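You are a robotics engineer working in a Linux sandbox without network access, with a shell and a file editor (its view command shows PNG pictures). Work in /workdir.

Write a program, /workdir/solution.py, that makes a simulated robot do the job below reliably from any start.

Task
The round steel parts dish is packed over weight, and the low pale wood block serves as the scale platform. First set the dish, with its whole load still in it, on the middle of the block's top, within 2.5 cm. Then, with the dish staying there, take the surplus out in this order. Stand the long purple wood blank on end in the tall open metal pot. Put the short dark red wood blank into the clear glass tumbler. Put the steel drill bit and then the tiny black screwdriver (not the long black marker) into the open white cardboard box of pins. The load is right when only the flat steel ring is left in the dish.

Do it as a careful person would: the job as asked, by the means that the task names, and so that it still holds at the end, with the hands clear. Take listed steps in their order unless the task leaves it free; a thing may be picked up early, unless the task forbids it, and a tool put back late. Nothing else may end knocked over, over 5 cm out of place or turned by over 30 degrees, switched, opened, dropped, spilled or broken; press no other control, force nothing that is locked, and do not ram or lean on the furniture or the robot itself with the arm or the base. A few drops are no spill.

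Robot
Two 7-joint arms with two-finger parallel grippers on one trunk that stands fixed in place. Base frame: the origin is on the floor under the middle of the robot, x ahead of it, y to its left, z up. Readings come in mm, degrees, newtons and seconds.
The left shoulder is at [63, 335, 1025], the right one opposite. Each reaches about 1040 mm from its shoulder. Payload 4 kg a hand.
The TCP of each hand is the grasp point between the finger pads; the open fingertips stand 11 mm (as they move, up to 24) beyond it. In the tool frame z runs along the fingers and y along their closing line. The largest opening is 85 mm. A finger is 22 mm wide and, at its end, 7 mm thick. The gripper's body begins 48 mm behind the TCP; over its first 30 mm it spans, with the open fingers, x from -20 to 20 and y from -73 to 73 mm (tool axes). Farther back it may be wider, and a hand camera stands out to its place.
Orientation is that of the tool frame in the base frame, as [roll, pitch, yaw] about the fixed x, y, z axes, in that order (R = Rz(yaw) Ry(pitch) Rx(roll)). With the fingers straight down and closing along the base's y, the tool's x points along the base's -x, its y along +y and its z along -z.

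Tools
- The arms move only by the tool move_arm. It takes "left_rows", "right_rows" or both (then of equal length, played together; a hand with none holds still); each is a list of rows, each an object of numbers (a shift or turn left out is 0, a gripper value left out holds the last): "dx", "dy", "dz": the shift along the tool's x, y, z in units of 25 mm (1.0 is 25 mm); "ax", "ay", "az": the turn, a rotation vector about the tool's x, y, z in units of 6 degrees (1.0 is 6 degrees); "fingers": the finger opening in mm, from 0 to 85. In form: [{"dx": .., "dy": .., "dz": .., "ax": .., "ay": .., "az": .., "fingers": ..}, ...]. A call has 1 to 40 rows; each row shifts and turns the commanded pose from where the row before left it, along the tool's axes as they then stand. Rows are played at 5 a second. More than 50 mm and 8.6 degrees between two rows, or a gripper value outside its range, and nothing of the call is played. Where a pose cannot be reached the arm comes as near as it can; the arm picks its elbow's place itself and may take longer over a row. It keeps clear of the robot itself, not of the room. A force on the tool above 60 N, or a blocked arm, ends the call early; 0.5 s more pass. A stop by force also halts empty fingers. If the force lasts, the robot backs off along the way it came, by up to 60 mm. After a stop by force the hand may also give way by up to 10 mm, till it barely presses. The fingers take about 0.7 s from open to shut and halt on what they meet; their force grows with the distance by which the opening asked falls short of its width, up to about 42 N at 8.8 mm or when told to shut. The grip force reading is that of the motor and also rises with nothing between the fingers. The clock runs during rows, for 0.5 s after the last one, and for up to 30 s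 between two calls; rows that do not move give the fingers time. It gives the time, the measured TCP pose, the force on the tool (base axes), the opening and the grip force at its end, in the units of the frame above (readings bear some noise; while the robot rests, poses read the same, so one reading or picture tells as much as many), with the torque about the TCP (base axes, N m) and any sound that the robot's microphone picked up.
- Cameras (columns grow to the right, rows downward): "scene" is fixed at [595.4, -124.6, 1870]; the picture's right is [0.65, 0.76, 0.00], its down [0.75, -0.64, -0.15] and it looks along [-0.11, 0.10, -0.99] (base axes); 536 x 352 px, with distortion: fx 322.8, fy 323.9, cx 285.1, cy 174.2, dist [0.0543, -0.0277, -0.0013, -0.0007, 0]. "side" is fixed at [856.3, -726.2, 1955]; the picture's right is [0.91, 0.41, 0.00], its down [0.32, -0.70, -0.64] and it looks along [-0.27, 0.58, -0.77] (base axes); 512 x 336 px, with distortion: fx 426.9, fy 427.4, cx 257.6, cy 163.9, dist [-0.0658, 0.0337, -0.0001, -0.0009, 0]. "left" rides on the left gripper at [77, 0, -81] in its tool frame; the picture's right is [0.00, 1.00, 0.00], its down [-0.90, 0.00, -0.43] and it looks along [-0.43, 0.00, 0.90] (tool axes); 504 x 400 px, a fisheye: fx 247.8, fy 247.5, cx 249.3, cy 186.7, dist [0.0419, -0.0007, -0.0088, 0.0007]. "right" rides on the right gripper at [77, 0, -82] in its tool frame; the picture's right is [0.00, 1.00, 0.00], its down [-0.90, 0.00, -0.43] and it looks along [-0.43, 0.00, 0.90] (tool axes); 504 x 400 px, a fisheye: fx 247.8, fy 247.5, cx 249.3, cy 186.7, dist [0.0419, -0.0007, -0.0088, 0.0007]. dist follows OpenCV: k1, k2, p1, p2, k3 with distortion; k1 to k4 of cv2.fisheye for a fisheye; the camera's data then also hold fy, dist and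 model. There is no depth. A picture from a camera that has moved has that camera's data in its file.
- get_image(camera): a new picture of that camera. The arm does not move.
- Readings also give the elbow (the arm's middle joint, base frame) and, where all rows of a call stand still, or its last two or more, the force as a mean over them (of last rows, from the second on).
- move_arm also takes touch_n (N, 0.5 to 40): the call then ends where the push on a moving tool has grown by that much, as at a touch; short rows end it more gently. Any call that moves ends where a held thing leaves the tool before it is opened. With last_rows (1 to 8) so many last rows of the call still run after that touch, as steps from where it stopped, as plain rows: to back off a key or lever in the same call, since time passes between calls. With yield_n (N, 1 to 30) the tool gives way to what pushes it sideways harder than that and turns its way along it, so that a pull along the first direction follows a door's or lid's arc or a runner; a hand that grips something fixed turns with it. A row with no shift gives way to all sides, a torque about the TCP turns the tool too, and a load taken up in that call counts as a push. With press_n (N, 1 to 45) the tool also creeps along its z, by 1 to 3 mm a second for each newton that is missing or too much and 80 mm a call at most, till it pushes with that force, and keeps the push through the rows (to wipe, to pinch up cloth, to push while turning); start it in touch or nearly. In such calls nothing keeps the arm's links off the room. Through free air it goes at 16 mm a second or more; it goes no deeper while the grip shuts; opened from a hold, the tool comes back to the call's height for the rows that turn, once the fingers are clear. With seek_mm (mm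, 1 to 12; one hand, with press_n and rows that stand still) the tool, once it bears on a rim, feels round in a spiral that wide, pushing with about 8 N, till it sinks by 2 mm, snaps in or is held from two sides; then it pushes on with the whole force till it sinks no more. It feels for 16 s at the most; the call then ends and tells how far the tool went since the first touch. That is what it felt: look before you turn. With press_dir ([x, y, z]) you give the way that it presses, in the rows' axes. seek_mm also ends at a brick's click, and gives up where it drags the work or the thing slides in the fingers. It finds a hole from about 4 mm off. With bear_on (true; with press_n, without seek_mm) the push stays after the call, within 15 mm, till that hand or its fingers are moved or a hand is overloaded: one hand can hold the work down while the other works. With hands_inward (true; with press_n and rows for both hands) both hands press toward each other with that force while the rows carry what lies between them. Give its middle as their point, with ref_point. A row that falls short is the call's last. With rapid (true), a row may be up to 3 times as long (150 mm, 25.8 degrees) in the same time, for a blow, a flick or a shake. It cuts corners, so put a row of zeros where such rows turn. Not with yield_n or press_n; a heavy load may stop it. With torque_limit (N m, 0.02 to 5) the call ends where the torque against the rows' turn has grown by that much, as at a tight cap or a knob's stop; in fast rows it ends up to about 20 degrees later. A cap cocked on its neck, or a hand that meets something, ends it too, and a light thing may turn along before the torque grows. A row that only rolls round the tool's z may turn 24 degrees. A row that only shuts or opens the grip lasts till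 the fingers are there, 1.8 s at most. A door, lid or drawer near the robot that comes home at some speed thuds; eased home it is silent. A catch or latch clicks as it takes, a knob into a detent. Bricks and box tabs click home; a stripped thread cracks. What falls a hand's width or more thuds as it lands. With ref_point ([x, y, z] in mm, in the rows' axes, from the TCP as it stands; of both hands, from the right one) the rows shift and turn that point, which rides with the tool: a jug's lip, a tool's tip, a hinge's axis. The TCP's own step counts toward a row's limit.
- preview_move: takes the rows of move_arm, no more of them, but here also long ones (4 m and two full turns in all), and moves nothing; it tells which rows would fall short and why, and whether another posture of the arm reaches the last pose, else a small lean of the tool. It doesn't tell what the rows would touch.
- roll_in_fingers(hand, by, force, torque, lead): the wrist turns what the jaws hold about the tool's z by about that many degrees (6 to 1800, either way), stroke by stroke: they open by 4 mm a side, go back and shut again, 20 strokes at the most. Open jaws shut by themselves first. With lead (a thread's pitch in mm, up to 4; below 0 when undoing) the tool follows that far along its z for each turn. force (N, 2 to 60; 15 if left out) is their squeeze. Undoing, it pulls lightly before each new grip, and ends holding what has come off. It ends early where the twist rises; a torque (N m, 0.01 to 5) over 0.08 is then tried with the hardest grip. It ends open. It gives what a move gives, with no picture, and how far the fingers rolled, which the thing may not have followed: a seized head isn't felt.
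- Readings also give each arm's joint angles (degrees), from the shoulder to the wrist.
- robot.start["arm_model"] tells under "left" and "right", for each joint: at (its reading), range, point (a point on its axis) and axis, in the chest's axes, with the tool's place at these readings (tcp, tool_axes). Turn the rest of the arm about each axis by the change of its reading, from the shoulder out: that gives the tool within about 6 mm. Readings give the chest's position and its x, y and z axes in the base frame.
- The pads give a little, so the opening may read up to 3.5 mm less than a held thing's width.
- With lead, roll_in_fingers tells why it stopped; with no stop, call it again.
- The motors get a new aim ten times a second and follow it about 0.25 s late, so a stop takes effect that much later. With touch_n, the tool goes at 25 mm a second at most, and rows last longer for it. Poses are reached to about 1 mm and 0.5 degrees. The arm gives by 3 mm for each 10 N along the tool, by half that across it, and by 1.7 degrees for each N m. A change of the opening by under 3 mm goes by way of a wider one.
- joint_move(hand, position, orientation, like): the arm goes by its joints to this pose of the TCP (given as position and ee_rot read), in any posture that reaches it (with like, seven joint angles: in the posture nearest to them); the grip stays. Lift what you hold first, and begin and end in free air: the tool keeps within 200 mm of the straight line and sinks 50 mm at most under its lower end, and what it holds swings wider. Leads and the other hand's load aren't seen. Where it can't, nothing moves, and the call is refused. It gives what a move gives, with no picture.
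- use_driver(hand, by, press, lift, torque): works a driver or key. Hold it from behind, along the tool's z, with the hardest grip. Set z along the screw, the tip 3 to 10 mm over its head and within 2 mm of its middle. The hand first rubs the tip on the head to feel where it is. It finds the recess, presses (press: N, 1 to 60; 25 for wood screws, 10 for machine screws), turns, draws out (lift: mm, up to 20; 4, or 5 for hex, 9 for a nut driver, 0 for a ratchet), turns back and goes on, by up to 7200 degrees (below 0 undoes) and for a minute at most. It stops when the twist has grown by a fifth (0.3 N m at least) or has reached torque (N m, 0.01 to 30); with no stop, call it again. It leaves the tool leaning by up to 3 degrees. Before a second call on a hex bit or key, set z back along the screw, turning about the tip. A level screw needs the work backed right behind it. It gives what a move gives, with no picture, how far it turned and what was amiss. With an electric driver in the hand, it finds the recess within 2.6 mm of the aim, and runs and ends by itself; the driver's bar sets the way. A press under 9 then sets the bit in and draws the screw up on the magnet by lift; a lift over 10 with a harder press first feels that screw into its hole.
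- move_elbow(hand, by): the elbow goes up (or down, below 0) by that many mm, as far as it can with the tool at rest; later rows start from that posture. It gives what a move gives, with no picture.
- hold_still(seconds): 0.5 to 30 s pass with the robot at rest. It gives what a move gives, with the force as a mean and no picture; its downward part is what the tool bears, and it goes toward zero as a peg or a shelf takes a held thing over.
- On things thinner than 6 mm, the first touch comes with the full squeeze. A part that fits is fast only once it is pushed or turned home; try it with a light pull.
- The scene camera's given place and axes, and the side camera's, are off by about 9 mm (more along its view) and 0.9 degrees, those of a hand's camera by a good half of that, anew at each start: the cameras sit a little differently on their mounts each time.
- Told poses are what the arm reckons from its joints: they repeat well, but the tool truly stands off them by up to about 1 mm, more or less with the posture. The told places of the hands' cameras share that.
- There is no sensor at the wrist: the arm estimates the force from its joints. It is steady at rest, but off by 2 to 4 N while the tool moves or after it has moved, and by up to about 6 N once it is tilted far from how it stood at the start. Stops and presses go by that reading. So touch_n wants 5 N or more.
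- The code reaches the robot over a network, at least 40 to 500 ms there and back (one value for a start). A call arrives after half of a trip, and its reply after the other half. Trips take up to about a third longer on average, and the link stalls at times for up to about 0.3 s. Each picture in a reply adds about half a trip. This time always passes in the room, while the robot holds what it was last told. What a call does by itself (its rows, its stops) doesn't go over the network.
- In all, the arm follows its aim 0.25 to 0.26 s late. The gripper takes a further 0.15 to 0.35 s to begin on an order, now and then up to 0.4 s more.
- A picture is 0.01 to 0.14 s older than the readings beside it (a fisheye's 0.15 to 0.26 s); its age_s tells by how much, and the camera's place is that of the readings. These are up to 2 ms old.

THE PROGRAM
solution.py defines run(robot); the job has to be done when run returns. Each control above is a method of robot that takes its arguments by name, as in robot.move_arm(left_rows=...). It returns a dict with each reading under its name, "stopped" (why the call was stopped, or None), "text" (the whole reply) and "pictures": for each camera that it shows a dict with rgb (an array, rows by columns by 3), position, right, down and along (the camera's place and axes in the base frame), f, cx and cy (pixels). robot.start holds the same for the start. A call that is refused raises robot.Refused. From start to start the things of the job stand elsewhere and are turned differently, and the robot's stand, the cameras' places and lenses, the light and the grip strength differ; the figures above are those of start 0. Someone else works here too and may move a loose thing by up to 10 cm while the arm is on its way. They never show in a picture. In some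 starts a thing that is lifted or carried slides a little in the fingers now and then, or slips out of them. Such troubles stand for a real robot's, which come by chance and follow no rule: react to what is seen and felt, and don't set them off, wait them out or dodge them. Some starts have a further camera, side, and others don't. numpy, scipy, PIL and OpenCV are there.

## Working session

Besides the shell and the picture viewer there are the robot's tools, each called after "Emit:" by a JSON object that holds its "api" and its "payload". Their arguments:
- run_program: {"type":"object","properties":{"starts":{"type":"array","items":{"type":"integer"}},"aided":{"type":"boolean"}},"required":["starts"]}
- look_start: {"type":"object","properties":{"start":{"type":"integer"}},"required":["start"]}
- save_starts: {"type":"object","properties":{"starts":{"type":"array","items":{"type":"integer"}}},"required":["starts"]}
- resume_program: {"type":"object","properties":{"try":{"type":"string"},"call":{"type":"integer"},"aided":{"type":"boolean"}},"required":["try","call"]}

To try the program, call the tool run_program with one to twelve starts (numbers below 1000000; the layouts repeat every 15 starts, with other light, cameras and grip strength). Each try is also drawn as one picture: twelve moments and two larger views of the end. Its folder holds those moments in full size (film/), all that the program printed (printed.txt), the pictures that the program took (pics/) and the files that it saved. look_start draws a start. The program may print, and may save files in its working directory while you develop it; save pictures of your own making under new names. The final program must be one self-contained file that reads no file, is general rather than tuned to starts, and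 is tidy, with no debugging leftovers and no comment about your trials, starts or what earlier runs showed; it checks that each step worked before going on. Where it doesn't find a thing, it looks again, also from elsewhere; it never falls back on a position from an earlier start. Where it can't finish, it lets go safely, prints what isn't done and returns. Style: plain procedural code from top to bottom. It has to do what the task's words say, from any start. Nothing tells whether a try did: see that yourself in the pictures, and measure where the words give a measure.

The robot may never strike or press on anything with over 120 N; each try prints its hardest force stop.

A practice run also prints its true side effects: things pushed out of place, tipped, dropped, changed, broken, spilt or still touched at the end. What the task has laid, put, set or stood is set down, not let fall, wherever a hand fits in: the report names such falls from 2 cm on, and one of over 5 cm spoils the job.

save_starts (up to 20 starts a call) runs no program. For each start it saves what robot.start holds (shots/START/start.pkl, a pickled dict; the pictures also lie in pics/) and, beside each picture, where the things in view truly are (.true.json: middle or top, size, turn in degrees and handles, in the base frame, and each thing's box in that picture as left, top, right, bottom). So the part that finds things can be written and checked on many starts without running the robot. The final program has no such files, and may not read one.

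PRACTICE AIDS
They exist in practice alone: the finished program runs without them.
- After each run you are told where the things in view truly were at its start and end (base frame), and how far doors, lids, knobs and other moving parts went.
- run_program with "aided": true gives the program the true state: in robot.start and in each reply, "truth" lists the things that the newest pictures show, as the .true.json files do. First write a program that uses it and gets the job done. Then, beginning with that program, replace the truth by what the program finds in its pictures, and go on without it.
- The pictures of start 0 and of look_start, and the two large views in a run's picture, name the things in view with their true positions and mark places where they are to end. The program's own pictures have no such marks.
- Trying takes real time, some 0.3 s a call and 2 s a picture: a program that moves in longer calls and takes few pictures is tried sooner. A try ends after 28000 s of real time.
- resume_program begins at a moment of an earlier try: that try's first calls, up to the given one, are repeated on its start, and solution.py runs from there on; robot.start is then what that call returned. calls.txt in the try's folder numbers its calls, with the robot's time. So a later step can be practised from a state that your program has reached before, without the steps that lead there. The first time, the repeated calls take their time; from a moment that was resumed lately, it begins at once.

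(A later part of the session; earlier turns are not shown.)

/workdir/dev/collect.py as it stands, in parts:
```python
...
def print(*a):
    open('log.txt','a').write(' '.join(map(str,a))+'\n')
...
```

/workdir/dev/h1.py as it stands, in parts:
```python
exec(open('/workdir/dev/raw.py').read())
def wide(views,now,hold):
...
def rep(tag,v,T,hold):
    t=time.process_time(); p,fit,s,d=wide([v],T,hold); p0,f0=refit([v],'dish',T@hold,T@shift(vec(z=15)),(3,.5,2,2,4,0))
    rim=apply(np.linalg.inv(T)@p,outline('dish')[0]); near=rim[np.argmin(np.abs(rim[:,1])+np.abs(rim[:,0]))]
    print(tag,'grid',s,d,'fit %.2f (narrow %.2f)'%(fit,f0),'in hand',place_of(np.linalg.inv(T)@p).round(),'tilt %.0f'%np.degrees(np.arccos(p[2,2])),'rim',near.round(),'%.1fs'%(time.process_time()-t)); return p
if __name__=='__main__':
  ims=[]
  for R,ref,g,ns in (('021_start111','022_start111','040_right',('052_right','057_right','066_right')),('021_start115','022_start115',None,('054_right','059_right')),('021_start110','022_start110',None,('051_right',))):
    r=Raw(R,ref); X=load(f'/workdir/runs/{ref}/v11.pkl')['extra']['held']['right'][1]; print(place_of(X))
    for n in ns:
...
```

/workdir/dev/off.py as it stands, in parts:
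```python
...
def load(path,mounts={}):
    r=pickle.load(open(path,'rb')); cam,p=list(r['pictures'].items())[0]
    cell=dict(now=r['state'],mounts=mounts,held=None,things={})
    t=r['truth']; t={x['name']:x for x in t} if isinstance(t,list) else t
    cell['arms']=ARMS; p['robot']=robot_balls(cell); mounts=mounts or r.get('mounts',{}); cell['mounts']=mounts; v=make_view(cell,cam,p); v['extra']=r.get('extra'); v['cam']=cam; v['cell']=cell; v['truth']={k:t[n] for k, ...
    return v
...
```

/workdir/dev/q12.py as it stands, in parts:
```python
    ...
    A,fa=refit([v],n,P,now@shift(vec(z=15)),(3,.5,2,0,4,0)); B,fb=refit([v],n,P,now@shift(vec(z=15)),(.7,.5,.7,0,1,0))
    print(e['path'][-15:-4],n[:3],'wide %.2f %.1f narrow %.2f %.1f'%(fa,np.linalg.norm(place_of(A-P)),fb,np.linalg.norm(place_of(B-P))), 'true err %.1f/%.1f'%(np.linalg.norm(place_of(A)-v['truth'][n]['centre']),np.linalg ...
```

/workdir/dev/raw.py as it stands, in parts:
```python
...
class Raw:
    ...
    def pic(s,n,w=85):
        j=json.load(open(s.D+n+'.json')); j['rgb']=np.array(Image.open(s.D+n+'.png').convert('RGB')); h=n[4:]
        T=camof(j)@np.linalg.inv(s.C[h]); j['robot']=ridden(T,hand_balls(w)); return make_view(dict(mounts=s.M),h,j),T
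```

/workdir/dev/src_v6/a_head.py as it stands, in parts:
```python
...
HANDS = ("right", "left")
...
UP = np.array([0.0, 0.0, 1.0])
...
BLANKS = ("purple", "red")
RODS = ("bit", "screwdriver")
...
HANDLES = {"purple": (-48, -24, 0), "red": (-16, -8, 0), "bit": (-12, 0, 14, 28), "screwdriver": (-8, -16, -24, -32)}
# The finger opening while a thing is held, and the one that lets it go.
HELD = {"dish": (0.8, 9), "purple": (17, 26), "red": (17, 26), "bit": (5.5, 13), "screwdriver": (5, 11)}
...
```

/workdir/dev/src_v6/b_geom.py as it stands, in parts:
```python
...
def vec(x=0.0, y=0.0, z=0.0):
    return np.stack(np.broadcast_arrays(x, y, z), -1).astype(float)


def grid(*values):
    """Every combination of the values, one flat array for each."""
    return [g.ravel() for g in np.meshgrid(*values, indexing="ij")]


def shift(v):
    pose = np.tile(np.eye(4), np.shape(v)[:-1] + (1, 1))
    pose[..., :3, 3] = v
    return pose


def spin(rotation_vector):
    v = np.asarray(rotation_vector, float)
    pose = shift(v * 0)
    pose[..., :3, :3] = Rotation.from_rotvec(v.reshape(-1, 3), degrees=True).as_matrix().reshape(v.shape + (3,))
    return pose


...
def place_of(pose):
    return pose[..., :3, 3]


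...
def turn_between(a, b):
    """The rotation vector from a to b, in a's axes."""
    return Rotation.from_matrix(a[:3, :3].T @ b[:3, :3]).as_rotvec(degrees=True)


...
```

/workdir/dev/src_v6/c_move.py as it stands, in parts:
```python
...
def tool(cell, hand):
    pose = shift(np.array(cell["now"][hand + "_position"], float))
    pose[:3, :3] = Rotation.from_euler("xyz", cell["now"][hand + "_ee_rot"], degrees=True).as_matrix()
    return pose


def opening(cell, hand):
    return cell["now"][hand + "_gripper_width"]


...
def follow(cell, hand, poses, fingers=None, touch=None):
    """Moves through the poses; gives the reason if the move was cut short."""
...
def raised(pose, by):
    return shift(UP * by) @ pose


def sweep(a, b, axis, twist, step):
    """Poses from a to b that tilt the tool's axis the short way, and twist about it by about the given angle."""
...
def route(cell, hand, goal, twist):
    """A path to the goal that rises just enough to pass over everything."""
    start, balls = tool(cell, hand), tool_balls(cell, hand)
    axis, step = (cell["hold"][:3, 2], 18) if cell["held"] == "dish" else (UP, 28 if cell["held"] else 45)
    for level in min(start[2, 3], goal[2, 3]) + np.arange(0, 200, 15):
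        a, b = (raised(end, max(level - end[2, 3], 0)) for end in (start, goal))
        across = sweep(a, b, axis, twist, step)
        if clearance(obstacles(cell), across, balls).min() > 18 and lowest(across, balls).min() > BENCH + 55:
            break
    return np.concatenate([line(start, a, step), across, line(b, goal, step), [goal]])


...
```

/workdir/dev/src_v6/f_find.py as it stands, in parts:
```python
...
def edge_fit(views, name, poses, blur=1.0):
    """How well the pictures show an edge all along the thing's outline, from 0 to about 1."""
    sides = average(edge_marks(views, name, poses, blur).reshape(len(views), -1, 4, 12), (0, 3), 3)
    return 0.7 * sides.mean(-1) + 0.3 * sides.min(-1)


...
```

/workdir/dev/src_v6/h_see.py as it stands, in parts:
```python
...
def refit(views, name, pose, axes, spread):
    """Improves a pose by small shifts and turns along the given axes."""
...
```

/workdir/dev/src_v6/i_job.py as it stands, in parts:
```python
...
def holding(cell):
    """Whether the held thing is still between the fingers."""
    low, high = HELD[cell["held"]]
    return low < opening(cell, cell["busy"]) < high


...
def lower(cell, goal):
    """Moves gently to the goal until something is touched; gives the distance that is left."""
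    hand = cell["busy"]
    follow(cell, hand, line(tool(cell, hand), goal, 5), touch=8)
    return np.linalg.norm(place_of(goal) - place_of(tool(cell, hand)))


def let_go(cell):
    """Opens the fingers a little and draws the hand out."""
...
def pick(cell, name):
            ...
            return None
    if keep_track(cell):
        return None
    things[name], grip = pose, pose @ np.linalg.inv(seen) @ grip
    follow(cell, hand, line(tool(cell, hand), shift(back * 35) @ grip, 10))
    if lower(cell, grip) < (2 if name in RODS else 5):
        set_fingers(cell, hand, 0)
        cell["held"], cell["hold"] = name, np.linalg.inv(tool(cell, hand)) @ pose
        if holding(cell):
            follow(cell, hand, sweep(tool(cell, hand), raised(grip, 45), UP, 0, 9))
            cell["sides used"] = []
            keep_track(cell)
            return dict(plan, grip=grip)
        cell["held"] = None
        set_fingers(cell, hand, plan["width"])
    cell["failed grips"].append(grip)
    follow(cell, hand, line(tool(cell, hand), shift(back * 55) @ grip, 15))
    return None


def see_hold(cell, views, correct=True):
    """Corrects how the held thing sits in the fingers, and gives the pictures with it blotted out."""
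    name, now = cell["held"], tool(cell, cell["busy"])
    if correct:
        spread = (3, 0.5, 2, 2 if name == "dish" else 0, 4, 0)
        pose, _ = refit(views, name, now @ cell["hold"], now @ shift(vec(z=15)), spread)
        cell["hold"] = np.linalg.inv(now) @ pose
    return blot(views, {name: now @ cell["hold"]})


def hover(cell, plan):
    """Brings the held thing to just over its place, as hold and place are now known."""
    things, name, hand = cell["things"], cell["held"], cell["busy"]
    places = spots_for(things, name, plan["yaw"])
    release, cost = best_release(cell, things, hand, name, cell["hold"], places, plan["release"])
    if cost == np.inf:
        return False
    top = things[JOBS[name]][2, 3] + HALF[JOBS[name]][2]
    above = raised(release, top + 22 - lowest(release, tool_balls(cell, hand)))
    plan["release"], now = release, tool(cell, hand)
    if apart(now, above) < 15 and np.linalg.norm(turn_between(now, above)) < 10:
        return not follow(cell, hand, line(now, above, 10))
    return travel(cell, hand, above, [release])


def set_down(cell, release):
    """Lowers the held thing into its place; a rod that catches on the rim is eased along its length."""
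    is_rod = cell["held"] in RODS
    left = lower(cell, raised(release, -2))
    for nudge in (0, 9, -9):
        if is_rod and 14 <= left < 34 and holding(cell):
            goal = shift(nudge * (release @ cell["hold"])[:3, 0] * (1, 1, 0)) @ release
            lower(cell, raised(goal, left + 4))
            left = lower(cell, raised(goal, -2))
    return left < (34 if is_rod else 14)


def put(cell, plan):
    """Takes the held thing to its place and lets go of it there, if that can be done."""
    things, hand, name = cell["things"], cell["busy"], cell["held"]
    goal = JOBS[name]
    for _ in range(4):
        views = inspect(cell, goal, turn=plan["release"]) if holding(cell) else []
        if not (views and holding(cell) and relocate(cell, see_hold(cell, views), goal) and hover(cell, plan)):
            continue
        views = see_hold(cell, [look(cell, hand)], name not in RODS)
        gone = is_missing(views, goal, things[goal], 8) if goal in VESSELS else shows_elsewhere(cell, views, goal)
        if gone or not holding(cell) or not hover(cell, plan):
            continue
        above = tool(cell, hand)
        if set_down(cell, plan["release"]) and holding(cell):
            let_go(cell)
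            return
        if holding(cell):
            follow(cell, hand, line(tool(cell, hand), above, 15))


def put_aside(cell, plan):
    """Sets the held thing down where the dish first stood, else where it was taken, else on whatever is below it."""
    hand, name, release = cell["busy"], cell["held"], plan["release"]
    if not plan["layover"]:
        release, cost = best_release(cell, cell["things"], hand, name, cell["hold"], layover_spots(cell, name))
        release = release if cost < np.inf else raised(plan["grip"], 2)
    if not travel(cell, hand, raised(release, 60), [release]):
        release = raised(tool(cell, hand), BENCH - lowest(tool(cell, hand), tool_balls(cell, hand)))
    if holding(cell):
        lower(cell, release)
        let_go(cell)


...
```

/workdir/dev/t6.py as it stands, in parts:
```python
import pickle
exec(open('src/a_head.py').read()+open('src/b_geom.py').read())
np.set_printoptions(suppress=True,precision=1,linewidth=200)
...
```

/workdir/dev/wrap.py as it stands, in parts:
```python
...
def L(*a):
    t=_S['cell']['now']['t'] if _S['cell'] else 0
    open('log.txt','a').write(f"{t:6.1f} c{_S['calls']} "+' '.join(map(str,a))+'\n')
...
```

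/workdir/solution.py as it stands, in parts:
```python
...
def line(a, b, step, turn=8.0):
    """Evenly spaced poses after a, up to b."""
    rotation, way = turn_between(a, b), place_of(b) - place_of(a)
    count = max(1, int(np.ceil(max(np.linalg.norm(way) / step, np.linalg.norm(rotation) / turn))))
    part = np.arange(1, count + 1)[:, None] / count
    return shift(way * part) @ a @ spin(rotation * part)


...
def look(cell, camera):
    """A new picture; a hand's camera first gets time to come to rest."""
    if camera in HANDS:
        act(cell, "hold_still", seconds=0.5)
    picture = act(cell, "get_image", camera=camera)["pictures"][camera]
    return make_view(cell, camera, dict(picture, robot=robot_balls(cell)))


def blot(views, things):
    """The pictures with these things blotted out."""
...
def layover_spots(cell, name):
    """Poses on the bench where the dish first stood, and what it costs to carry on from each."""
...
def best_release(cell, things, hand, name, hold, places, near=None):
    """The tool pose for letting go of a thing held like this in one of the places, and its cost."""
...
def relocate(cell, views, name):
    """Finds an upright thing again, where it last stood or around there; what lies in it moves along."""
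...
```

```bash
cd /workdir && cat dev/raw.py dev/off.py dev/wrap.py dev/faults.py dev/fault.sh; ls runs | awk -F_ '{print $1}' | sort | uniq -c
```

```text
exec(open('/workdir/dev/off.py').read())
import json
from PIL import Image
def camof(j):
    P=shift(np.array(j['position'],float)); P[:3,:3]=np.transpose([j['right'],j['down'],j['along']]); return P
class Raw:
    "pictures of a run without logs; tool poses from the start's camera offset"
    def __init__(s,R,ref):
        s.D=f'/workdir/runs/{R}/pics/'; v=load(f'/workdir/runs/{ref}/v07.pkl'); s.M=v['cell']['mounts']; s.C={}
        for f in ('v03','v05'):
            v=load(f'/workdir/runs/{ref}/{f}.pkl'); s.C[v['cam']]=np.linalg.inv(tool(v['cell'],v['cam']))@camof(v['picture'])
    def pic(s,n,w=85):
        j=json.load(open(s.D+n+'.json')); j['rgb']=np.array(Image.open(s.D+n+'.png').convert('RGB')); h=n[4:]
        T=camof(j)@np.linalg.inv(s.C[h]); j['robot']=ridden(T,hand_balls(w)); return make_view(dict(mounts=s.M),h,j),T
import pickle,glob,sys,time,numpy as np,cv2,os,warnings
for f in sorted(glob.glob('/workdir/src/*.py')): exec(compile(open(f).read(),f,'exec'))
NAMES={'dish':'steel parts dish','block':'low wood block','purple':'purple wood blank','red':'red hardwood blank','pot':'tin pot','tumbler':'tumbler','bit':'20 mm Forstner bit','box':'box of panel pins','screwdriver':'mini screwdriver'}
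RUNS=sorted(glob.glob('/workdir/runs/00[67]_*'))
ARMS=pickle.load(open('/workdir/shots/0/start.pkl','rb'))['arm_model']
def load(path,mounts={}):
    r=pickle.load(open(path,'rb')); cam,p=list(r['pictures'].items())[0]
    cell=dict(now=r['state'],mounts=mounts,held=None,things={})
    t=r['truth']; t={x['name']:x for x in t} if isinstance(t,list) else t
    cell['arms']=ARMS; p['robot']=robot_balls(cell); mounts=mounts or r.get('mounts',{}); cell['mounts']=mounts; v=make_view(cell,cam,p); v['extra']=r.get('extra'); v['cam']=cam; v['cell']=cell; v['truth']={k:t[n] for k,n in NAMES.items() if n in t}
    return v
def sheet(ims,cols,out):
    h=max(i.shape[0] for i in ims); w=max(i.shape[1] for i in ims)
    ims=[np.pad(i,((0,h-i.shape[0]),(0,w-i.shape[1]),(0,0))) for i in ims]
    while len(ims)%cols: ims.append(ims[0]*0)
    cv2.imwrite(out,np.vstack([np.hstack(ims[i:i+cols]) for i in range(0,len(ims),cols)])[...,::-1])
np.set_printoptions(precision=2,suppress=True,linewidth=200)


# ======== development logging ========
import pickle, time, traceback
_N={'dish':'steel parts dish','block':'low wood block','purple':'purple wood blank','red':'red hardwood blank','pot':'tin pot','tumbler':'tumbler','bit':'20 mm Forstner bit','box':'box of panel pins','screwdriver':'mini screwdriver','ring':'opener plate'}
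_S=dict(truth={},n=0,cell=None,calls=0,where=[],rel={})
np.set_printoptions(precision=1,suppress=True,linewidth=200)
def L(*a):
    t=_S['cell']['now']['t'] if _S['cell'] else 0
    open('log.txt','a').write(f"{t:6.1f} c{_S['calls']} "+' '.join(map(str,a))+'\n')
def _true(name):
    t=_S['truth'].get(_N[name]); return None if t is None else np.array(t['centre'],float)
def _watch(cell,r,what):
    carried=[cell['held']] if cell['held'] else []
    if 'dish' in carried: carried+=list(LOAD)
    for t in r.get('truth',[]):
        if 'centre' not in t: continue
        old=_S['truth'].get(t['name'])
        if old and np.linalg.norm(np.subtract(old['centre'],t['centre']))>3 and t['name'] not in [_N[n] for n in carried]:
            L('MOVED',t['name'],old['centre'],old.get('yaw'),'->',t['centre'],t.get('yaw'),t.get('tilt'),'during',what,_S['where'][-2:],'tcp',cell['busy'] and place_of(tool(cell,cell['busy'])))
        _S['truth'][t['name']]=t
    for h,n in [(cell['busy'],cell['held'])]*bool(cell['held']):
        if any(t['name']==_N[n] for t in r.get('truth',[])):
            rel=(np.linalg.inv(tool(cell,h))@np.r_[_true(n),1])[:3]; old=_S['rel'].get(n)
            if old is None or np.linalg.norm(old-rel)>2.5: L('INHAND',n,rel,'tilt',_S['truth'][_N[n]]['tilt'],'w',opening(cell,h),_S['where'][-2:]); _S['rel'][n]=rel
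_act=act
def act(cell,control,**k):
    _S['cell']=cell; r=_act(cell,control,**k); _S['calls']+=1
    if control=='preview_move': return r
    if r.get('stopped'): L('STOP',control,r['stopped'],[np.array(cell['now'][h+'_force']) for h in HANDS if h==cell['busy']])
    for line_ in r.get('text','').split('\n'):
        if 'sound' in line_.lower() or 'heard' in line_.lower(): L('SOUND',line_[:200])
    _watch(cell,r,control)
    if control=='get_image':
        _S['n']+=1
        if SAVE: pickle.dump(dict(pictures=r['pictures'],truth=dict(_S['truth']),mounts=cell['mounts'],extra=dict(things=dict(cell['things']),held={cell['busy']:(cell['held'],cell['hold'])} if cell['held'] else {},done=list(cell['done']),where=list(_S['where'])),state={a:b for a,b in cell['now'].items() if a not in('pictures','truth','text')}),open(f"v{_S['n']:02d}.pkl",'wb'))
    return r
def _wrap(fn,show):
    f=globals()[fn]
    def g(*a,**k):
        _S['where'].append(fn+''.join(':'+x for x in a if isinstance(x,str)))
        try: r=f(*a,**k)
        finally: _S['where'].pop()
        s=show(r,*a,**k)
        if s is not None: L(fn,s)
        return r
    globals()[fn]=g
def _err(name,pose):
    t=_true(name); return f"{name} at {place_of(pose).round()} yaw {heading(pose[:3,0]):.0f} pitch {np.degrees(np.arcsin(np.clip(pose[2,0],-1,1))):.0f}"+('' if t is None else f" err {place_of(pose)-t}")
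_wrap('find_outline',lambda r,v,n,*a,**k:f"v{_S['n']} {_err(n,r[0])} fit {r[1]:.2f}")
_wrap('find_blank',lambda r,v,n,*a,**k:f"v{_S['n']} {_err(n,r[0])} fit {r[1]:.2f}")
_wrap('refit',lambda r,v,n,p,*a,**k:f"v{_S['n']} {_err(n,r[0])} fit {r[1]:.2f} by {place_of(r[0])-place_of(p)} {turn_between(p,r[0])}")
_wrap('travel',lambda r,c,h,g,*a,**k:None if r else f"FAILED {h} {place_of(g)} {np.array(c['now'][h+'_joint angles'])} want {posture(c,h,g)}")
_wrap('swing',lambda r,c,h,g:f"{h} {place_of(g)} {_S['where']}")
_wrap('lower',lambda r,c,g:f"left {r:.1f} force {np.array(c['now'][c['busy']+'_force'])} w {opening(c,c['busy'])}")
_wrap('set_fingers',lambda r,c,h,w:f"{w} -> {opening(c,h)}")
_tl=lambda q:round(float(np.degrees(np.arccos(np.clip(-q[2,2],-1,1)))))
_wrap('pick',lambda r,c,n:f"{n} "+('NONE' if r is None else f"{r['hand']} cost {r['cost']:.1f} w{r['width']} tilt {_tl(r['grip'])}>{_tl(r['release'])} yaw {r['yaw']}"+' LAYOVER !!'*r['layover']))
_wrap('put',lambda r,c,p:f"held {c['held']} w {opening(c,c['busy'])}")
_wrap('put_aside',lambda r,c,p:"!!")
_wrap('has_arrived',lambda r,c,n:f"{n} {r} true {_true(n)} tilt {_S['truth'].get(_N[n],{}).get('tilt')} goal {_true(JOBS[n])}")
_wrap('hover',lambda r,c,p:None if r else 'FAILED')
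_wrap('relocate',lambda r,c,v,n:None if r or 'shows_elsewhere' in _S['where'][-1] else f'{n} False !!')
_wrap('is_missing',lambda r,v,n,p,k:f'{n} {k} ??' if r else None)
_wrap('sight_in',lambda r,c,v:f"{place_of(c['mounts']['scene'])}")
_wrap('shows_elsewhere',lambda r,c,v,n:f"{n} !!" if r else None)
_wrap('find',lambda r,c,n:None if r else f"{n} NOT FOUND !!")
_wrap('survey',lambda r,c:f"{c['surveys']}")
_wrap('colour_patch',lambda r,v,n,*a:f"{n} {len(r)}" if 'has_arrived' in _S['where'][-1] else None)
_wrap('last_look',lambda r,c:f"{r}")
_wrap('inspect',lambda r,*a,**k:None)
_wrap('do_step',lambda r,c,n:f"{n} {r} =========")
_run=run
def run(robot):
    try: _run(robot)
    except Exception: L(traceback.format_exc()); print('CRASH')
    L('END')

# ======== development fault injection (practice of the recovery paths) ========
_F=dict(rng=None,used=set())
def _rng(cell):
    if _F['rng'] is None: _F['rng']=np.random.default_rng(int(abs(cell['robot'].start['left_position'][0]*10+cell['robot'].start['right_position'][1]*1000))+FSEED)
    return _F['rng']
_put0,_sight0,_hover0=put,sight_in,hover
def put(cell,plan):
    name=cell['held']; hand=cell['busy']
    if name in _F['used']: return _put0(cell,plan)
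    _F['used'].add(name); kinds=FAULTS.get(name,['none']); kind=kinds[_rng(cell).integers(len(kinds))]; _F['kind']=kind
    L('FAULT',name,kind)
    if kind=='aside': return
    if kind in('drop','early'):
        rng=_rng(cell); P=viewpoints(cell,hand,JOBS[name],shift(-place_of(plan['release'][None]))@plan['release'][None]); goal=P[0][P[2].argmin()]
        path=route(cell,hand,goal,0); k=int(rng.uniform(*((0.25,1) if kind=='drop' else (0.05,0.6)))*len(path))
        follow(cell,hand,path[:k+1]); set_fingers(cell,hand,RELEASE[name]+6); L('DROPPED at',place_of(tool(cell,hand)@cell['hold']))
        follow(cell,hand,path[k:k+2]); set_fingers(cell,hand,0); return
    return _put0(cell,plan)
def hover(cell,plan):
    if _F.get('kind')=='offset' and cell['held'] in RODS:
        _F['kind']=None; d=_rng(cell).choice([-1,1])*_rng(cell).uniform(6,11); cell['hold']=cell['hold']@shift(vec(d)); L('OFFSET',d)
    return _hover0(cell,plan)
def sight_in(cell,view):
    _sight0(cell,view)
    if 'stale' in FAULTS:
        rng=_rng(cell); n=VESSELS[rng.integers(3)]; a=rng.uniform(0,6.28); d=vec(np.cos(a),np.sin(a))*rng.uniform(50,100)
        cell['things'][n]=shift(d)@cell['things'][n]; L('FAULT stale',n,d)
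#!/bin/sh
cd /workdir
(cat src/*.py; echo "CHEAT=0; SAVE=1; FAULTS=$1; FSEED=${2:-0}"; cat dev/wrap.py dev/faults.py) > solution.py
python3 -c "exec(open('solution.py').read())"; wc -l solution.py
      1 002
      1 003
      1 004
      1 005
      6 006
      9 007
      1 008
     12 009
      6 010
     12 011
      6 012
      4 013
     12 014
      6 015
     12 016
     12 017
      1 018
      1 019
     12 020
     12 021
      4 022
      1 023
      1 024
      1 025
```

```bash
cd /workdir && cat > dev/h2.py <<'EOF'
exec(open('/workdir/dev/h1.py').read().split("if __name__")[0])
rows=[]
for R in sorted(glob.glob('/workdir/runs/0[12]*_start*')):
    first=None
    for f in sorted(glob.glob(R+'/v*.pkl'))[:22]:
        r=pickle.load(open(f,'rb')); ex=r.get('extra')
        if not ex or not ex.get('held'): continue
        h,(n,X)=list(ex['held'].items())[0]
        if n!='dish': continue
        if first is None: first=X
        if list(r['pictures'])[0] not in HANDS: continue
        try: v=load(f)
        except Exception as e: print(f,e); continue
        T=tool(v['cell'],h); p,fit,s,d=wide([v],T,first)
        H=np.linalg.inv(T)@p; dev=place_of(H)-place_of(first)
        tr=v['truth'].get('dish'); te=None if tr is None else (place_of(p)-tr['centre'])
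        print(f[14:],'grid',s,d,'fit %.2f'%fit,'dev',dev.round(1),'turn',turn_between(H,first).round(1),'tilt %.1f'%np.degrees(np.arccos(p[2,2])),'w %.1f'%opening(v['cell'],h),'err',None if te is None else te.round(1),flush=True)
EOF
timeout 560 python3 dev/h2.py > /tmp/h2.txt 2>&1; wc -l /tmp/h2.txt; awk '{print}' /tmp/h2.txt | cut -c1-190 | head -70
```

```text
124 /tmp/h2.txt
010_start44/v12.pkl grid 0 0 fit 0.33 dev [-4.3  0.6 -0.3] turn [1.  0.2 0.3] tilt 0.9 w 3.1 err None
010_start44/v13.pkl grid 15 0 fit 0.24 dev [-7.4 -0.9 12.6] turn [-6.9 -4.4 -3.1] tilt 9.0 w 3.1 err None
010_start45/v08.pkl grid 0 0 fit 0.33 dev [ 1.8  0.2 -1.5] turn [ 0.7 -0.4  0.1] tilt 0.9 w 4.0 err None
010_start45/v09.pkl grid 0 0 fit 0.31 dev [ 2.  -0.1 -1.1] turn [ 0.6 -0.4  0. ] tilt 0.1 w 4.0 err None
010_start46/v08.pkl grid 15 4 fit 0.27 dev [ 4.5 -1.7 18.6] turn [-3.  -5.7 -2. ] tilt 6.3 w 3.1 err None
010_start46/v09.pkl grid 0 0 fit 0.40 dev [ 3.5  0.8 -0.2] turn [-0.5  0.5 -0.1] tilt 0.2 w 3.1 err None
010_start47/v08.pkl grid 0 0 fit 0.36 dev [1.3 0.2 0.6] turn [ 0.6 -0.1  0.1] tilt 0.6 w 4.5 err None
010_start47/v09.pkl grid 0 0 fit 0.36 dev [1.6 0.1 0.9] turn [ 0.3 -0.5 -0.1] tilt 0.5 w 4.5 err None
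010_start48/v08.pkl grid 6 0 fit 0.30 dev [-1.   0.2  7.1] turn [2.3 1.1 0.9] tilt 2.7 w 2.7 err None
010_start48/v09.pkl grid 6 0 fit 0.32 dev [-0.2  0.   7.8] turn [3.6 1.8 1.4] tilt 3.0 w 2.7 err None
010_start49/v08.pkl grid 3 0 fit 0.29 dev [ 1.4 -0.3  1.9] turn [ 0.5 -0.3  0.1] tilt 0.2 w 3.4 err None
010_start49/v09.pkl grid 6 0 fit 0.40 dev [1.  0.8 6.8] turn [0.9 1.2 0.5] tilt 2.0 w 2.7 err None
011_start50/v08.pkl grid 0 0 fit 0.32 dev [ 2.2  0.3 -1.1] turn [ 0.2 -0.3 -0. ] tilt 0.8 w 4.4 err None
011_start50/v09.pkl grid 0 0 fit 0.36 dev [ 2.5  0.1 -0.8] turn [ 0.  -0.3 -0.1] tilt 0.1 w 4.4 err None
011_start51/v08.pkl grid 3 8 fit 0.26 dev [ 0.7 -3.8 11.6] turn [ 2.5 -7.  -0.6] tilt 7.2 w 2.9 err None
011_start51/v09.pkl grid 0 0 fit 0.32 dev [ 2.   0.6 -1. ] turn [-0.2  0.6  0. ] tilt 0.4 w 2.9 err None
011_start52/v08.pkl grid 0 0 fit 0.28 dev [2.4 0.4 0. ] turn [-0.5 -0.5 -0.3] tilt 0.8 w 3.6 err None
011_start52/v09.pkl grid 0 0 fit 0.33 dev [ 2.5  0.4 -0.5] turn [-0.6 -0.3 -0.2] tilt 0.2 w 3.6 err None
011_start53/v08.pkl grid 3 0 fit 0.35 dev [2.2 0.1 2.5] turn [0.  0.2 0.1] tilt 0.5 w 2.7 err None
011_start53/v09.pkl grid 3 0 fit 0.38 dev [1.2 0.4 2.8] turn [0.4 0.3 0.2] tilt 1.0 w 3.1 err None
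011_start54/v08.pkl grid 0 0 fit 0.32 dev [-3.6 -0.1  0.8] turn [1.8 0.2 0.6] tilt 2.1 w 3.3 err None
011_start54/v09.pkl grid 0 0 fit 0.31 dev [-3.9 -0.2  0.6] turn [1.6 0.4 0.6] tilt 0.7 w 3.3 err None
011_start55/v08.pkl grid 0 0 fit 0.33 dev [-3.7  0.3  3.4] turn [ 1.6 -0.6  0.3] tilt 1.5 w 4.0 err None
011_start55/v09.pkl grid 12 0 fit 0.24 dev [-1.1 -1.2  9.5] turn [-3.5  1.  -1.1] tilt 5.5 w 4.0 err None
011_start56/v08.pkl grid 0 0 fit 0.35 dev [3.5 0.4 0.5] turn [ 0.  -0.7 -0.2] tilt 0.9 w 4.4 err None
011_start56/v09.pkl grid 3 0 fit 0.34 dev [2.9 0.2 1.4] turn [-0.3 -0.5 -0.2] tilt 0.5 w 4.4 err None
011_start57/v08.pkl grid 0 0 fit 0.29 dev [0.9 0.4 0.5] turn [ 0.8 -0.3  0.1] tilt 0.7 w 4.8 err None
011_start57/v09.pkl grid 3 0 fit 0.32 dev [ 1.  -0.3  1.7] turn [ 0.3 -0.1  0. ] tilt 0.6 w 4.8 err None
011_start58/v08.pkl grid 0 0 fit 0.29 dev [-3.6  0.2  2. ] turn [ 1.8 -0.1  0.5] tilt 2.0 w 3.5 err None
011_start58/v09.pkl grid 3 0 fit 0.30 dev [-4.2  0.   1.8] turn [1.3 0.1 0.4] tilt 0.5 w 3.5 err None
011_start59/v08.pkl grid 6 0 fit 0.39 dev [ 0.6 -0.1  3.8] turn [-2.4 -2.1 -1.2] tilt 3.1 w 2.7 err None
011_start59/v09.pkl grid 3 0 fit 0.32 dev [0.4 0.2 3.4] turn [-2.3 -2.6 -1.2] tilt 0.8 w 2.7 err None
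011_start60/v08.pkl grid 0 0 fit 0.28 dev [-1.5 -0.1 -1.2] turn [-0.2  0.5  0.1] tilt 0.7 w 4.9 err None
011_start60/v09.pkl grid 3 0 fit 0.29 dev [-1.6 -1.   1.3] turn [-1.1  0.3 -0.1] tilt 0.9 w 4.9 err None
011_start61/v08.pkl grid 12 4 fit 0.24 dev [-1.9 -2.7 16.3] turn [ 0.6 -4.8 -0.5] tilt 5.0 w 2.9 err None
011_start61/v09.pkl grid 12 4 fit 0.24 dev [ 4.1 -1.9 15.5] turn [-3.6 -6.2 -2.3] tilt 6.9 w 2.9 err None
012_start16/v11.pkl grid 0 0 fit 0.39 dev [-1.1 -0.1 -0.3] turn [0.2 0.  0. ] tilt 0.2 w 4.9 err [0.6 0.2 0.8]
012_start16/v12.pkl grid 0 0 fit 0.38 dev [-1.2 -0.2 -0.2] turn [0.1 0.2 0.1] tilt 0.4 w 4.9 err [-0.4 -0.3  1.2]
012_start17/v15.pkl grid 0 0 fit 0.34 dev [ 1.2  0.2 -0.3] turn [ 0.4 -1.5 -0.3] tilt 1.2 w 4.9 err [-2.2  0.5  2. ]
012_start17/v16.pkl grid 0 0 fit 0.35 dev [1.3 0.1 0. ] turn [ 0.5 -1.3 -0.2] tilt 0.1 w 4.9 err [-2.4  1.   2. ]
012_start18/v15.pkl grid 0 0 fit 0.31 dev [-3.2 -0.1 -0.5] turn [-0.2  0.5  0. ] tilt 0.5 w 2.7 err [-0.5  1.   0.4]
012_start18/v16.pkl grid 0 0 fit 0.30 dev [-2.4 -0.1  0.7] turn [0.9 1.1 0.5] tilt 1.1 w 2.7 err [-0.2  0.2 -0.4]
012_start19/v15.pkl grid 0 0 fit 0.37 dev [2.6 0.3 0.3] turn [-0.3  0.6  0. ] tilt 0.7 w 2.9 err [-0.6  1.6  0.1]
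012_start19/v16.pkl grid 0 0 fit 0.41 dev [2.6 0.4 0.4] turn [-0.4  0.8  0. ] tilt 0.4 w 2.9 err [-0.3  1.2 -0.5]
012_start20/v11.pkl grid 0 0 fit 0.34 dev [ 2.1  0.3 -0.1] turn [-0.6 -0.8 -0.4] tilt 1.1 w 4.5 err [ 0.3 -0.3  1.3]
012_start20/v12.pkl grid 0 0 fit 0.35 dev [2.5 0.3 0.6] turn [-0.6 -1.  -0.4] tilt 0.4 w 4.5 err [0.1 0.  1. ]
012_start21/v15.pkl grid 3 0 fit 0.38 dev [2.9 0.7 3.2] turn [-0.2 -0.  -0.1] tilt 0.4 w 3.3 err [-0.   0.7 -2.2]
012_start21/v16.pkl grid 3 0 fit 0.33 dev [2.8 0.6 2.2] turn [-0.1  0.1 -0. ] tilt 0.3 w 3.3 err [-1.2 -0.8 -0.4]
013_start17/v15.pkl grid 3 0 fit 0.37 dev [ 0.6 -0.4  2.2] turn [-0.7 -0.8 -0.4] tilt 1.4 w 4.9 err [-0.4  3.  -1.1]
013_start17/v16.pkl grid 0 0 fit 0.35 dev [0.9 0.2 0.8] turn [ 0.  -1.3 -0.3] tilt 0.2 w 4.9 err [-0.9  1.1  0.9]
013_start18/v11.pkl grid 0 0 fit 0.30 dev [-1.9 -0.  -0.6] turn [-0.8 -0.4 -0.3] tilt 0.7 w 2.7 err [-0.3 -0.   0.9]
013_start18/v12.pkl grid 3 0 fit 0.31 dev [-1.7 -0.6  1.9] turn [0.7 1.5 0.5] tilt 2.1 w 2.7 err [ 0.9  0.7 -1.6]
013_start19/v15.pkl grid 0 0 fit 0.36 dev [2.6 0.3 0.2] turn [-0.4  0.4 -0.1] tilt 0.5 w 2.9 err [-0.4  1.3 -0.4]
013_start19/v16.pkl grid 0 0 fit 0.42 dev [2.4 0.4 0.4] turn [-0.4  0.6 -0. ] tilt 0.4 w 2.9 err [-0.5  1.5 -0.4]
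013_start20/v11.pkl grid 6 0 fit 0.33 dev [ 1.5 -0.6  3.4] turn [-2.7 -1.7 -1.2] tilt 3.4 w 3.5 err [ 1.2  1.6 -0.5]
013_start20/v12.pkl grid 6 0 fit 0.36 dev [ 1.3 -0.9  3.2] turn [-3.1 -1.9 -1.3] tilt 1.3 w 3.5 err [ 1.8  1.5 -0.3]
014_start62/v11.pkl grid 0 0 fit 0.33 dev [ 1.9 -0.2 -1.2] turn [0.4 0.4 0.2] tilt 0.6 w 4.4 err None
014_start62/v12.pkl grid 0 0 fit 0.33 dev [ 1.9 -0.4 -1.6] turn [0.6 0.3 0.2] tilt 0.2 w 4.4 err None
014_start63/v11.pkl grid 3 0 fit 0.32 dev [-1.8 -0.2  4.1] turn [1.8 0.8 0.7] tilt 2.6 w 2.8 err None
014_start63/v12.pkl grid 3 0 fit 0.32 dev [-0.7 -0.3  5.1] turn [2.7 1.5 1.1] tilt 3.1 w 2.8 err None
014_start64/v11.pkl grid 9 0 fit 0.38 dev [1.1 0.8 8. ] turn [1.  0.9 0.5] tilt 0.9 w 3.7 err None
014_start64/v12.pkl grid 6 0 fit 0.38 dev [ 1.2 -0.2  5.6] turn [0.7 0.1 0.2] tilt 1.7 w 3.7 err None
014_start65/v11.pkl grid 0 4 fit 0.36 dev [1.7 0.7 1.5] turn [ 0.6 -2.  -0.3] tilt 1.7 w 4.4 err None
014_start65/v12.pkl grid 6 0 fit 0.38 dev [ 0.2 -0.1  6.3] turn [-1.8 -2.4 -1.1] tilt 2.4 w 3.1 err None
014_start66/v11.pkl grid 3 0 fit 0.38 dev [2.8 0.5 2.5] turn [0.3 0.5 0.2] tilt 0.6 w 3.6 err None
014_start66/v12.pkl grid 3 0 fit 0.37 dev [2.5 0.3 2. ] turn [0.8 0.6 0.4] tilt 0.4 w 3.6 err None
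014_start67/v11.pkl grid 15 4 fit 0.28 dev [ 1.9 -2.7 18.3] turn [-0.7 -4.9 -1. ] tilt 5.0 w 2.7 err None
014_start67/v12.pkl grid 6 0 fit 0.35 dev [0.9 0.9 4. ] turn [0.6 1.8 0.6] tilt 1.0 w 2.7 err None
014_start68/v11.pkl grid 0 0 fit 0.29 dev [ 1.7  0.2 -0.5] turn [ 0.2 -0.2  0. ] tilt 0.4 w 4.4 err None
014_start68/v12.pkl grid 0 0 fit 0.30 dev [ 2.   0.4 -0.4] turn [0.4 0.1 0.1] tilt 0.4 w 4.4 err None
```

```bash
cd /workdir && cat > dev/h3.py <<'EOF'
exec(open('/workdir/dev/raw.py').read())
def hinged(rv): return shift(vec(z=20))@spin(rv)@shift(vec(z=-20))
def wide(views,now,first,hold):
    aside,slide,droop,swing=grid((-3,0,3),np.arange(0,25,3),np.arange(0,61,4),(-10,-5,0,5,10))
    poses=now@hinged(vec(droop*np.sign(first[1,3]),swing))@shift(vec(aside,0,slide))@first
    f=edge_fit(views,'dish',poses,2.0)
    fits=[refit(views,'dish',p,now@shift(vec(z=15)),(3,.5,2,2,4,0)) for p in [now@hold,*poses[np.argsort(-f)[:4]]]]
    return fits
def rep(tag,v,T,first,hold):
    t=time.process_time(); fits=wide([v],T,first,hold)
    k=1+int(np.argmax([f[1] for f in fits[1:]]))
    d=lambda p:(place_of(np.linalg.inv(T)@p)-place_of(first)).round(1)
    tl=lambda p:np.degrees(np.arccos(p[2,2]))
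    print(tag,'narrow %.2f'%fits[0][1],d(fits[0][0]),'wide %.2f'%fits[k][1],d(fits[k][0]),'tilt %.0f'%tl(fits[k][0]),'gain %.2f'%(fits[k][1]-fits[0][1]),'%.1fs'%(time.process_time()-t),flush=True)
    return np.linalg.inv(T)@fits[k if fits[k][1]>fits[0][1]+0.02 else 0][0]
if __name__=='__main__':
  for R,ref,ns in (('021_start111','022_start111',('052_right','057_right','066_right')),('021_start115','022_start115',('054_right','059_right')),('021_start110','022_start110',('051_right',))):
    r=Raw(R,ref); X=load(f'/workdir/runs/{ref}/v11.pkl')['extra']['held']['right'][1]
    for n in ns:
        v,T=r.pic(n,4); rep(R+' '+n,v,T,X,X)
  for R in sorted(glob.glob('/workdir/runs/0[12]*_start*')):
    first=None
    for f in sorted(glob.glob(R+'/v*.pkl'))[:22]:
        r=pickle.load(open(f,'rb')); ex=r.get('extra')
        if not ex or not ex.get('held'): continue
        h,(n,X)=list(ex['held'].items())[0]
        if n!='dish': continue
        if first is None: first=hold=X
        if list(r['pictures'])[0] not in HANDS: continue
        v=load(f); T=tool(v['cell'],h); hold=rep(f[14:]+' w%.1f'%opening(v['cell'],h),v,T,first,hold)
EOF
timeout 560 python3 dev/h3.py > /tmp/h3.txt 2>&1; wc -l /tmp/h3.txt; head -6 /tmp/h3.txt; python3 - <<'EOF'
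import re,numpy as np
for l in open('/tmp/h3.txt').readlines()[6:]:
    m=re.findall(r'\[([^\]]*)\]',l); a,b=[np.array(x.split(),float) for x in m]
    if abs(a[2])>4 or abs(b[2])>4 or np.linalg.norm(a-b)>4: print(l.strip())
EOF
```

```text
130 /tmp/h3.txt
021_start111 052_right narrow 0.12 [ 0.2  1.2 -2.5] wide 0.34 [  0.4 -19.9  36.7] tilt 23 gain 0.22 0.4s
021_start111 057_right narrow 0.26 [ 1.5 -1.9 10.3] wide 0.45 [-0.   0.7 18. ] tilt 2 gain 0.19 0.2s
021_start111 066_right narrow 0.11 [ 0.5 -0.6  3.5] wide 0.26 [-15.  -43.1  45.3] tilt 40 gain 0.14 0.2s
021_start115 054_right narrow 0.14 [-0.3 -0.1  0.5] wide 0.34 [-1.2 10.7 26.2] tilt 14 gain 0.20 0.2s
021_start115 059_right narrow 0.15 [-3.6  1.   2. ] wide 0.37 [-1.7  4.7 19.8] tilt 7 gain 0.22 0.2s
021_start110 051_right narrow 0.28 [4. 3. 9.] wide 0.35 [ 3.9  1.4 12. ] tilt 3 gain 0.07 0.3s
010_start48/v08.pkl w2.7 narrow 0.28 [-0.8  0.7  4.8] wide 0.31 [-1.2 -0.4  8.6] tilt 4 gain 0.03 0.3s
010_start48/v09.pkl w2.7 narrow 0.33 [-0.8 -0.6  8.7] wide 0.33 [-0.7 -0.6  8.5] tilt 3 gain -0.00 0.3s
010_start49/v09.pkl w2.7 narrow 0.36 [ 1.  -0.5  4. ] wide 0.40 [1.  0.8 6.8] tilt 2 gain 0.04 0.3s
011_start55/v08.pkl w4.0 narrow 0.33 [-3.8  0.4  3.4] wide 0.36 [-4.4 -0.2  4.5] tilt 1 gain 0.02 0.3s
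011_start55/v09.pkl w4.0 narrow 0.36 [-4.3 -0.1  4.8] wide 0.35 [-3.7  0.2  4.1] tilt 1 gain -0.01 0.3s
011_start59/v09.pkl w2.7 narrow 0.32 [0.9 0.8 2.1] wide 0.32 [ 0.6 -1.2  6.4] tilt 2 gain 0.00 0.3s
014_start63/v11.pkl w2.8 narrow 0.31 [-2.7  0.4  2.4] wide 0.32 [-2.  -0.4  4.4] tilt 3 gain 0.01 0.3s
014_start63/v12.pkl w2.8 narrow 0.28 [-1.7  0.2  5.6] wide 0.32 [-0.4 -0.1  4.6] tilt 3 gain 0.04 0.3s
014_start64/v11.pkl w3.7 narrow 0.34 [ 1.6 -0.9  4. ] wide 0.37 [1.7 0.3 6.7] tilt 1 gain 0.03 0.3s
014_start64/v12.pkl w3.7 narrow 0.38 [1.5 0.7 7.4] wide 0.38 [ 1.2 -0.2  5.6] tilt 2 gain 0.00 0.3s
014_start65/v12.pkl w3.1 narrow 0.36 [1.1 1.2 3.7] wide 0.38 [ 0.2 -0.1  6.3] tilt 2 gain 0.01 0.3s
014_start67/v11.pkl w2.7 narrow 0.32 [1.2 0.1 2.3] wide 0.29 [ 2.  -2.7 18.1] tilt 5 gain -0.03 0.3s
015_start26/v17.pkl w6.4 narrow 0.15 [-3.5  1.4  4. ] wide 0.38 [-3.6  2.5 24.7] tilt 4 gain 0.23 0.3s
015_start26/v18.pkl w6.4 narrow 0.37 [-0.8  2.5 23. ] wide 0.40 [-0.7  3.6 21. ] tilt 7 gain 0.03 0.3s
015_start27/v17.pkl w5.2 narrow 0.06 [ 1.1 -0.4  0.6] wide 0.10 [10.   3.8 25.3] tilt 46 gain 0.04 0.3s
015_start27/v18.pkl w5.2 narrow 0.11 [10.3  4.3 26.6] wide 0.12 [-1.3  0.9 23.6] tilt 42 gain 0.01 0.3s
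016_start74/v12.pkl w4.2 narrow 0.31 [2.7 0.7 1.9] wide 0.32 [ 2.6 -0.5  4.1] tilt 1 gain 0.01 0.4s
016_start75/v12.pkl w4.8 narrow 0.22 [-1.2  0.5 -1.4] wide 0.22 [-2.8  3.   8.4] tilt 6 gain -0.00 0.4s
016_start81/v12.pkl w3.2 narrow 0.34 [ 4.   0.7 -1.7] wide 0.25 [ 0.2 -3.5 14.3] tilt 7 gain -0.10 0.3s
016_start83/v12.pkl w2.9 narrow 0.35 [1.2 0.3 3.2] wide 0.37 [0.5 1.3 6.7] tilt 3 gain 0.01 0.4s
016_start84/v11.pkl w4.0 narrow 0.25 [0.6 0.2 0.4] wide 0.25 [ 0.8 -3.  15.9] tilt 7 gain 0.00 0.3s
016_start85/v12.pkl w3.7 narrow 0.31 [-2.8 -0.2  3.6] wide 0.31 [-3.1 -0.2  4.1] tilt 1 gain -0.00 0.4s
018_start87/v11.pkl w3.2 narrow 0.16 [-0.8  0.7  2.3] wide 0.21 [-4.8 -0.1  5.9] tilt 2 gain 0.05 0.3s
018_start87/v12.pkl w3.2 narrow 0.22 [-4.7  0.1  6.5] wide 0.19 [ 0.4  0.6 11.4] tilt 6 gain -0.03 0.4s
022_start111/v11.pkl w3.6 narrow 0.38 [ 2.4 -0.3  2.7] wide 0.40 [1.7 1.4 6.2] tilt 2 gain 0.02 0.4s
```

```bash
cd /workdir && python3 - <<'EOF'
import re
def sub(path,old,new):
    s=open(path).read(); assert s.count(old)==1,(path,old,s.count(old)); open(path,'w').write(s.replace(old,new))
J='src/i_job.py'
sub(J,'''    low, high = HELD[cell["held"]]
    return low < opening(cell, cell["busy"]) < high
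''','''    return opening(cell, cell["busy"]) > HELD[cell["held"]][0]
''')
sub(J,'''        if holding(cell):
            follow(cell, hand, sweep(''','''        if holding(cell) and opening(cell, hand) < HELD[name][1]:
            follow(cell, hand, sweep(''')
sub(J,'''            return dict(plan, grip=grip)
''','''            return dict(plan, grip=grip, hold=cell["hold"])
''')
sub(J,'''def see_hold(cell, views, correct=True):
    """Corrects how the held thing sits in the fingers, and gives the pictures with it blotted out."""
    name, now = cell["held"], tool(cell, cell["busy"])
    if correct:
        spread = (3, 0.5, 2, 2 if name == "dish" else 0, 4, 0)
        pose, _ = refit(views, name, now @ cell["hold"], now @ shift(vec(z=15)), spread)
        cell["hold"] = np.linalg.inv(now) @ pose
    return blot(views, {name: now @ cell["hold"]})
''','''def about_fingertips(turn):
    return shift(vec(z=20)) @ shift(-place_of(turn)) @ turn @ shift(vec(z=-20))


def slid_holds(first):
    """How the dish may sit in the fingers when it has slid out along them and droops."""
    aside, slide, droop, swing = grid((-3, 0, 3), range(0, 25, 3), range(0, 61, 4), range(-10, 11, 5))
    return about_fingertips(spin(vec(droop * np.sign(first[1, 3]), swing))) @ shift(vec(aside, 0, slide)) @ first


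def resting_hold(cell, plan):
    """How the held thing will sit in the fingers once it is set down; a drooping dish comes level again."""
    hold = cell["hold"]
    return about_fingertips(plan["hold"] @ np.linalg.inv(hold)) @ hold if cell["held"] == "dish" else hold


def see_hold(cell, plan, views, correct=True):
    """Corrects how the held thing sits in the fingers, and gives the pictures with it blotted out."""
    name, now = cell["held"], tool(cell, cell["busy"])
    if correct:
        axes, spread = now @ shift(vec(z=15)), (3, 0.5, 2, 2 if name == "dish" else 0, 4, 0)
        pose, fit = refit(views, name, now @ cell["hold"], axes, spread)
        if name == "dish":
            guesses = now @ slid_holds(plan["hold"])
            likeliest = guesses[np.argsort(-edge_fit(views, name, guesses, 2))[:4]]
            slid, slid_fit = max((refit(views, name, guess, axes, spread) for guess in likeliest), key=lambda f: f[1])
            pose = slid if slid_fit > max(fit + 0.03, 0.22) else pose
        cell["hold"] = np.linalg.inv(now) @ pose
    return blot(views, {name: now @ cell["hold"]})
''')
sub(J,'''best_release(cell, things, hand, name, cell["hold"], places, plan["release"])''','''best_release(cell, things, hand, name, resting_hold(cell, plan), places, plan["release"])''')
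sub(J,'''    """Lowers the held thing into its place; a rod that catches on the rim is eased along its length."""
    is_rod = cell["held"] in RODS
    left = lower(cell, raised(release, -2))
    for nudge in (0, 9, -9):
        if is_rod and 14 <= left < 34 and holding(cell):
            goal = shift(nudge * (release @ cell["hold"])[:3, 0] * (1, 1, 0)) @ release
            lower(cell, raised(goal, left + 4))
            left = lower(cell, raised(goal, -2))
    return left < (34 if is_rod else 14)
''','''    """Lowers the held thing into its place; a rod that catches on the rim is eased along its length."""
    name = cell["held"]
    left = lower(cell, raised(release, -2))
    if name == "dish" and left >= 14:
        left = lower(cell, raised(release, -2))
    for nudge in (0, 9, -9):
        if name in RODS and 14 <= left < 34 and holding(cell):
            goal = shift(nudge * (release @ cell["hold"])[:3, 0] * (1, 1, 0)) @ release
            lower(cell, raised(goal, left + 4))
            left = lower(cell, raised(goal, -2))
    return left < (14 if name in BLANKS else 34)


def put_back_if_slid(cell, plan):
    """Sets the dish down again, to be gripped anew, if it slid in the fingers as it was lifted."""
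    see_hold(cell, plan, [look(cell, cell["busy"])])
    if holding(cell) and np.linalg.norm((cell["hold"] - plan["hold"])[1:3, 3]) > 8:
        set_down(cell, cell["things"]["dish"] @ np.linalg.inv(resting_hold(cell, plan)))
        let_go(cell)
''')
sub(J,'''relocate(cell, see_hold(cell, views), goal)''','''relocate(cell, see_hold(cell, plan, views), goal)''')
sub(J,'''see_hold(cell, [look(cell, hand)], name not in RODS)''','''see_hold(cell, plan, [look(cell, hand)], name not in RODS)''')
sub(J,'''        release, cost = best_release(cell, cell["things"], hand, name, cell["hold"], layover_spots(cell, name))
''','''        places = layover_spots(cell, name)
        release, cost = best_release(cell, cell["things"], hand, name, resting_hold(cell, plan), places)
''')
sub(J,'''            if not plan["layover"]:
                put(cell, plan)
''','''            if name == "dish" and cell["handled"].count(name) < 2:
                put_back_if_slid(cell, plan)
            if cell["held"] and not plan["layover"]:
                put(cell, plan)
''')
C='src/c_move.py'
sub(C,'''    axis, step = (cell["hold"][:3, 2], 18) if cell["held"] == "dish" else (UP, 28 if cell["held"] else 45)
''','''    axis, step, gap = UP, 28 if cell["held"] else 45, 18
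    if cell["held"] == "dish":
        axis, step, gap = start[2, :3], 18, 30
''')
sub(C,'''.min() > 18 and lowest''','''.min() > gap and lowest''')
A='src/a_head.py'
sub(A,'''# The finger opening while a thing is held, and the one that lets it go.''','''# The range of the finger opening when a thing is gripped, and the opening that lets it go.''')
EOF
dev/build.sh final; awk 'length>120' solution.py; grep -n "def sweep" -A12 src/c_move.py
```

```text
1322 solution.py
62:def sweep(a, b, axis, twist, step):
63-    """Poses from a to b that tilt the tool's axis the short way, and twist about it by about the given angle."""
64-    first, last = a[:3, :3] @ axis, b[:3, :3] @ axis
65-    tilt = unit(np.cross(first, last)) * np.degrees(np.arccos(np.clip(first @ last, -1, 1)))
66-    roll = turn_between(spin(tilt) @ a, b) @ axis
67-    roll += 360 * round((twist - roll) / 360)
68-    way = place_of(b) - place_of(a)
69-    count = int(np.hypot(np.linalg.norm(way) / step, np.hypot(np.linalg.norm(tilt), roll) / min(8, step / 4))) + 1
70-    part = np.convolve(np.ones(count), np.ones(3)).cumsum()[:, None] / (3 * count)
71-    return shift(place_of(a) + way * part) @ spin(tilt * part) @ shift(-place_of(a)) @ a @ spin(axis * roll * part)
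72-
73-
74-def route(cell, hand, goal, twist):
```

```bash
cd /workdir && cat > dev/shallow.py <<'EOF'

# ======== development: a shallow grip stands in for a slide of the dish ========
_H=dict(n=0,d=0,skip=False)
_sf0,_pick0,_pb0,_do0=set_fingers,pick,put_back_if_slid,do_step
def set_fingers(cell,hand,width):
    if width==0 and _H['n']==0:
        rng=np.random.default_rng(int(abs(cell['robot'].start['left_position'][0]*10+cell['robot'].start['right_position'][1]*1000))+FSEED)
        _H['d']=float(rng.choice(DEPTHS)); _H['skip']=bool(rng.random()<PSKIP); L('FAULT shallow',_H); print('shallow',_H)
        now=tool(cell,hand); follow(cell,hand,line(now,now@shift(vec(z=-_H['d'])),5))
    return _sf0(cell,hand,width)
def pick(cell,name):
    plan=_pick0(cell,name)
    if plan is not None:
        if _H['n']==0: plan['hold']=cell['hold']=shift(vec(z=-_H['d']))@cell['hold']
        _H['n']+=1
    return plan
def put_back_if_slid(cell,plan):
    if not _H['skip']: _pb0(cell,plan); L('put_back',cell['held'])
def do_step(cell,name): return _do0(cell,name) if name=='dish' else False
_sh0=see_hold
def see_hold(cell,plan,views,correct=True):
    r=_sh0(cell,plan,views,correct); p=tool(cell,cell['busy'])@cell['hold']
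    L('HOLD',place_of(cell['hold'])-place_of(plan['hold']),'tilt %.0f'%np.degrees(np.arccos(p[2,2])),'w',opening(cell,cell['busy'])); return r
EOF
(cat src/*.py; echo "CHEAT=0; SAVE=1; DEPTHS=[12,15,17,19]; PSKIP=0.6; FSEED=0"; cat dev/wrap.py dev/shallow.py) > solution.py; python3 -c "exec(open('solution.py').read())"
```

```text
(no output)
```

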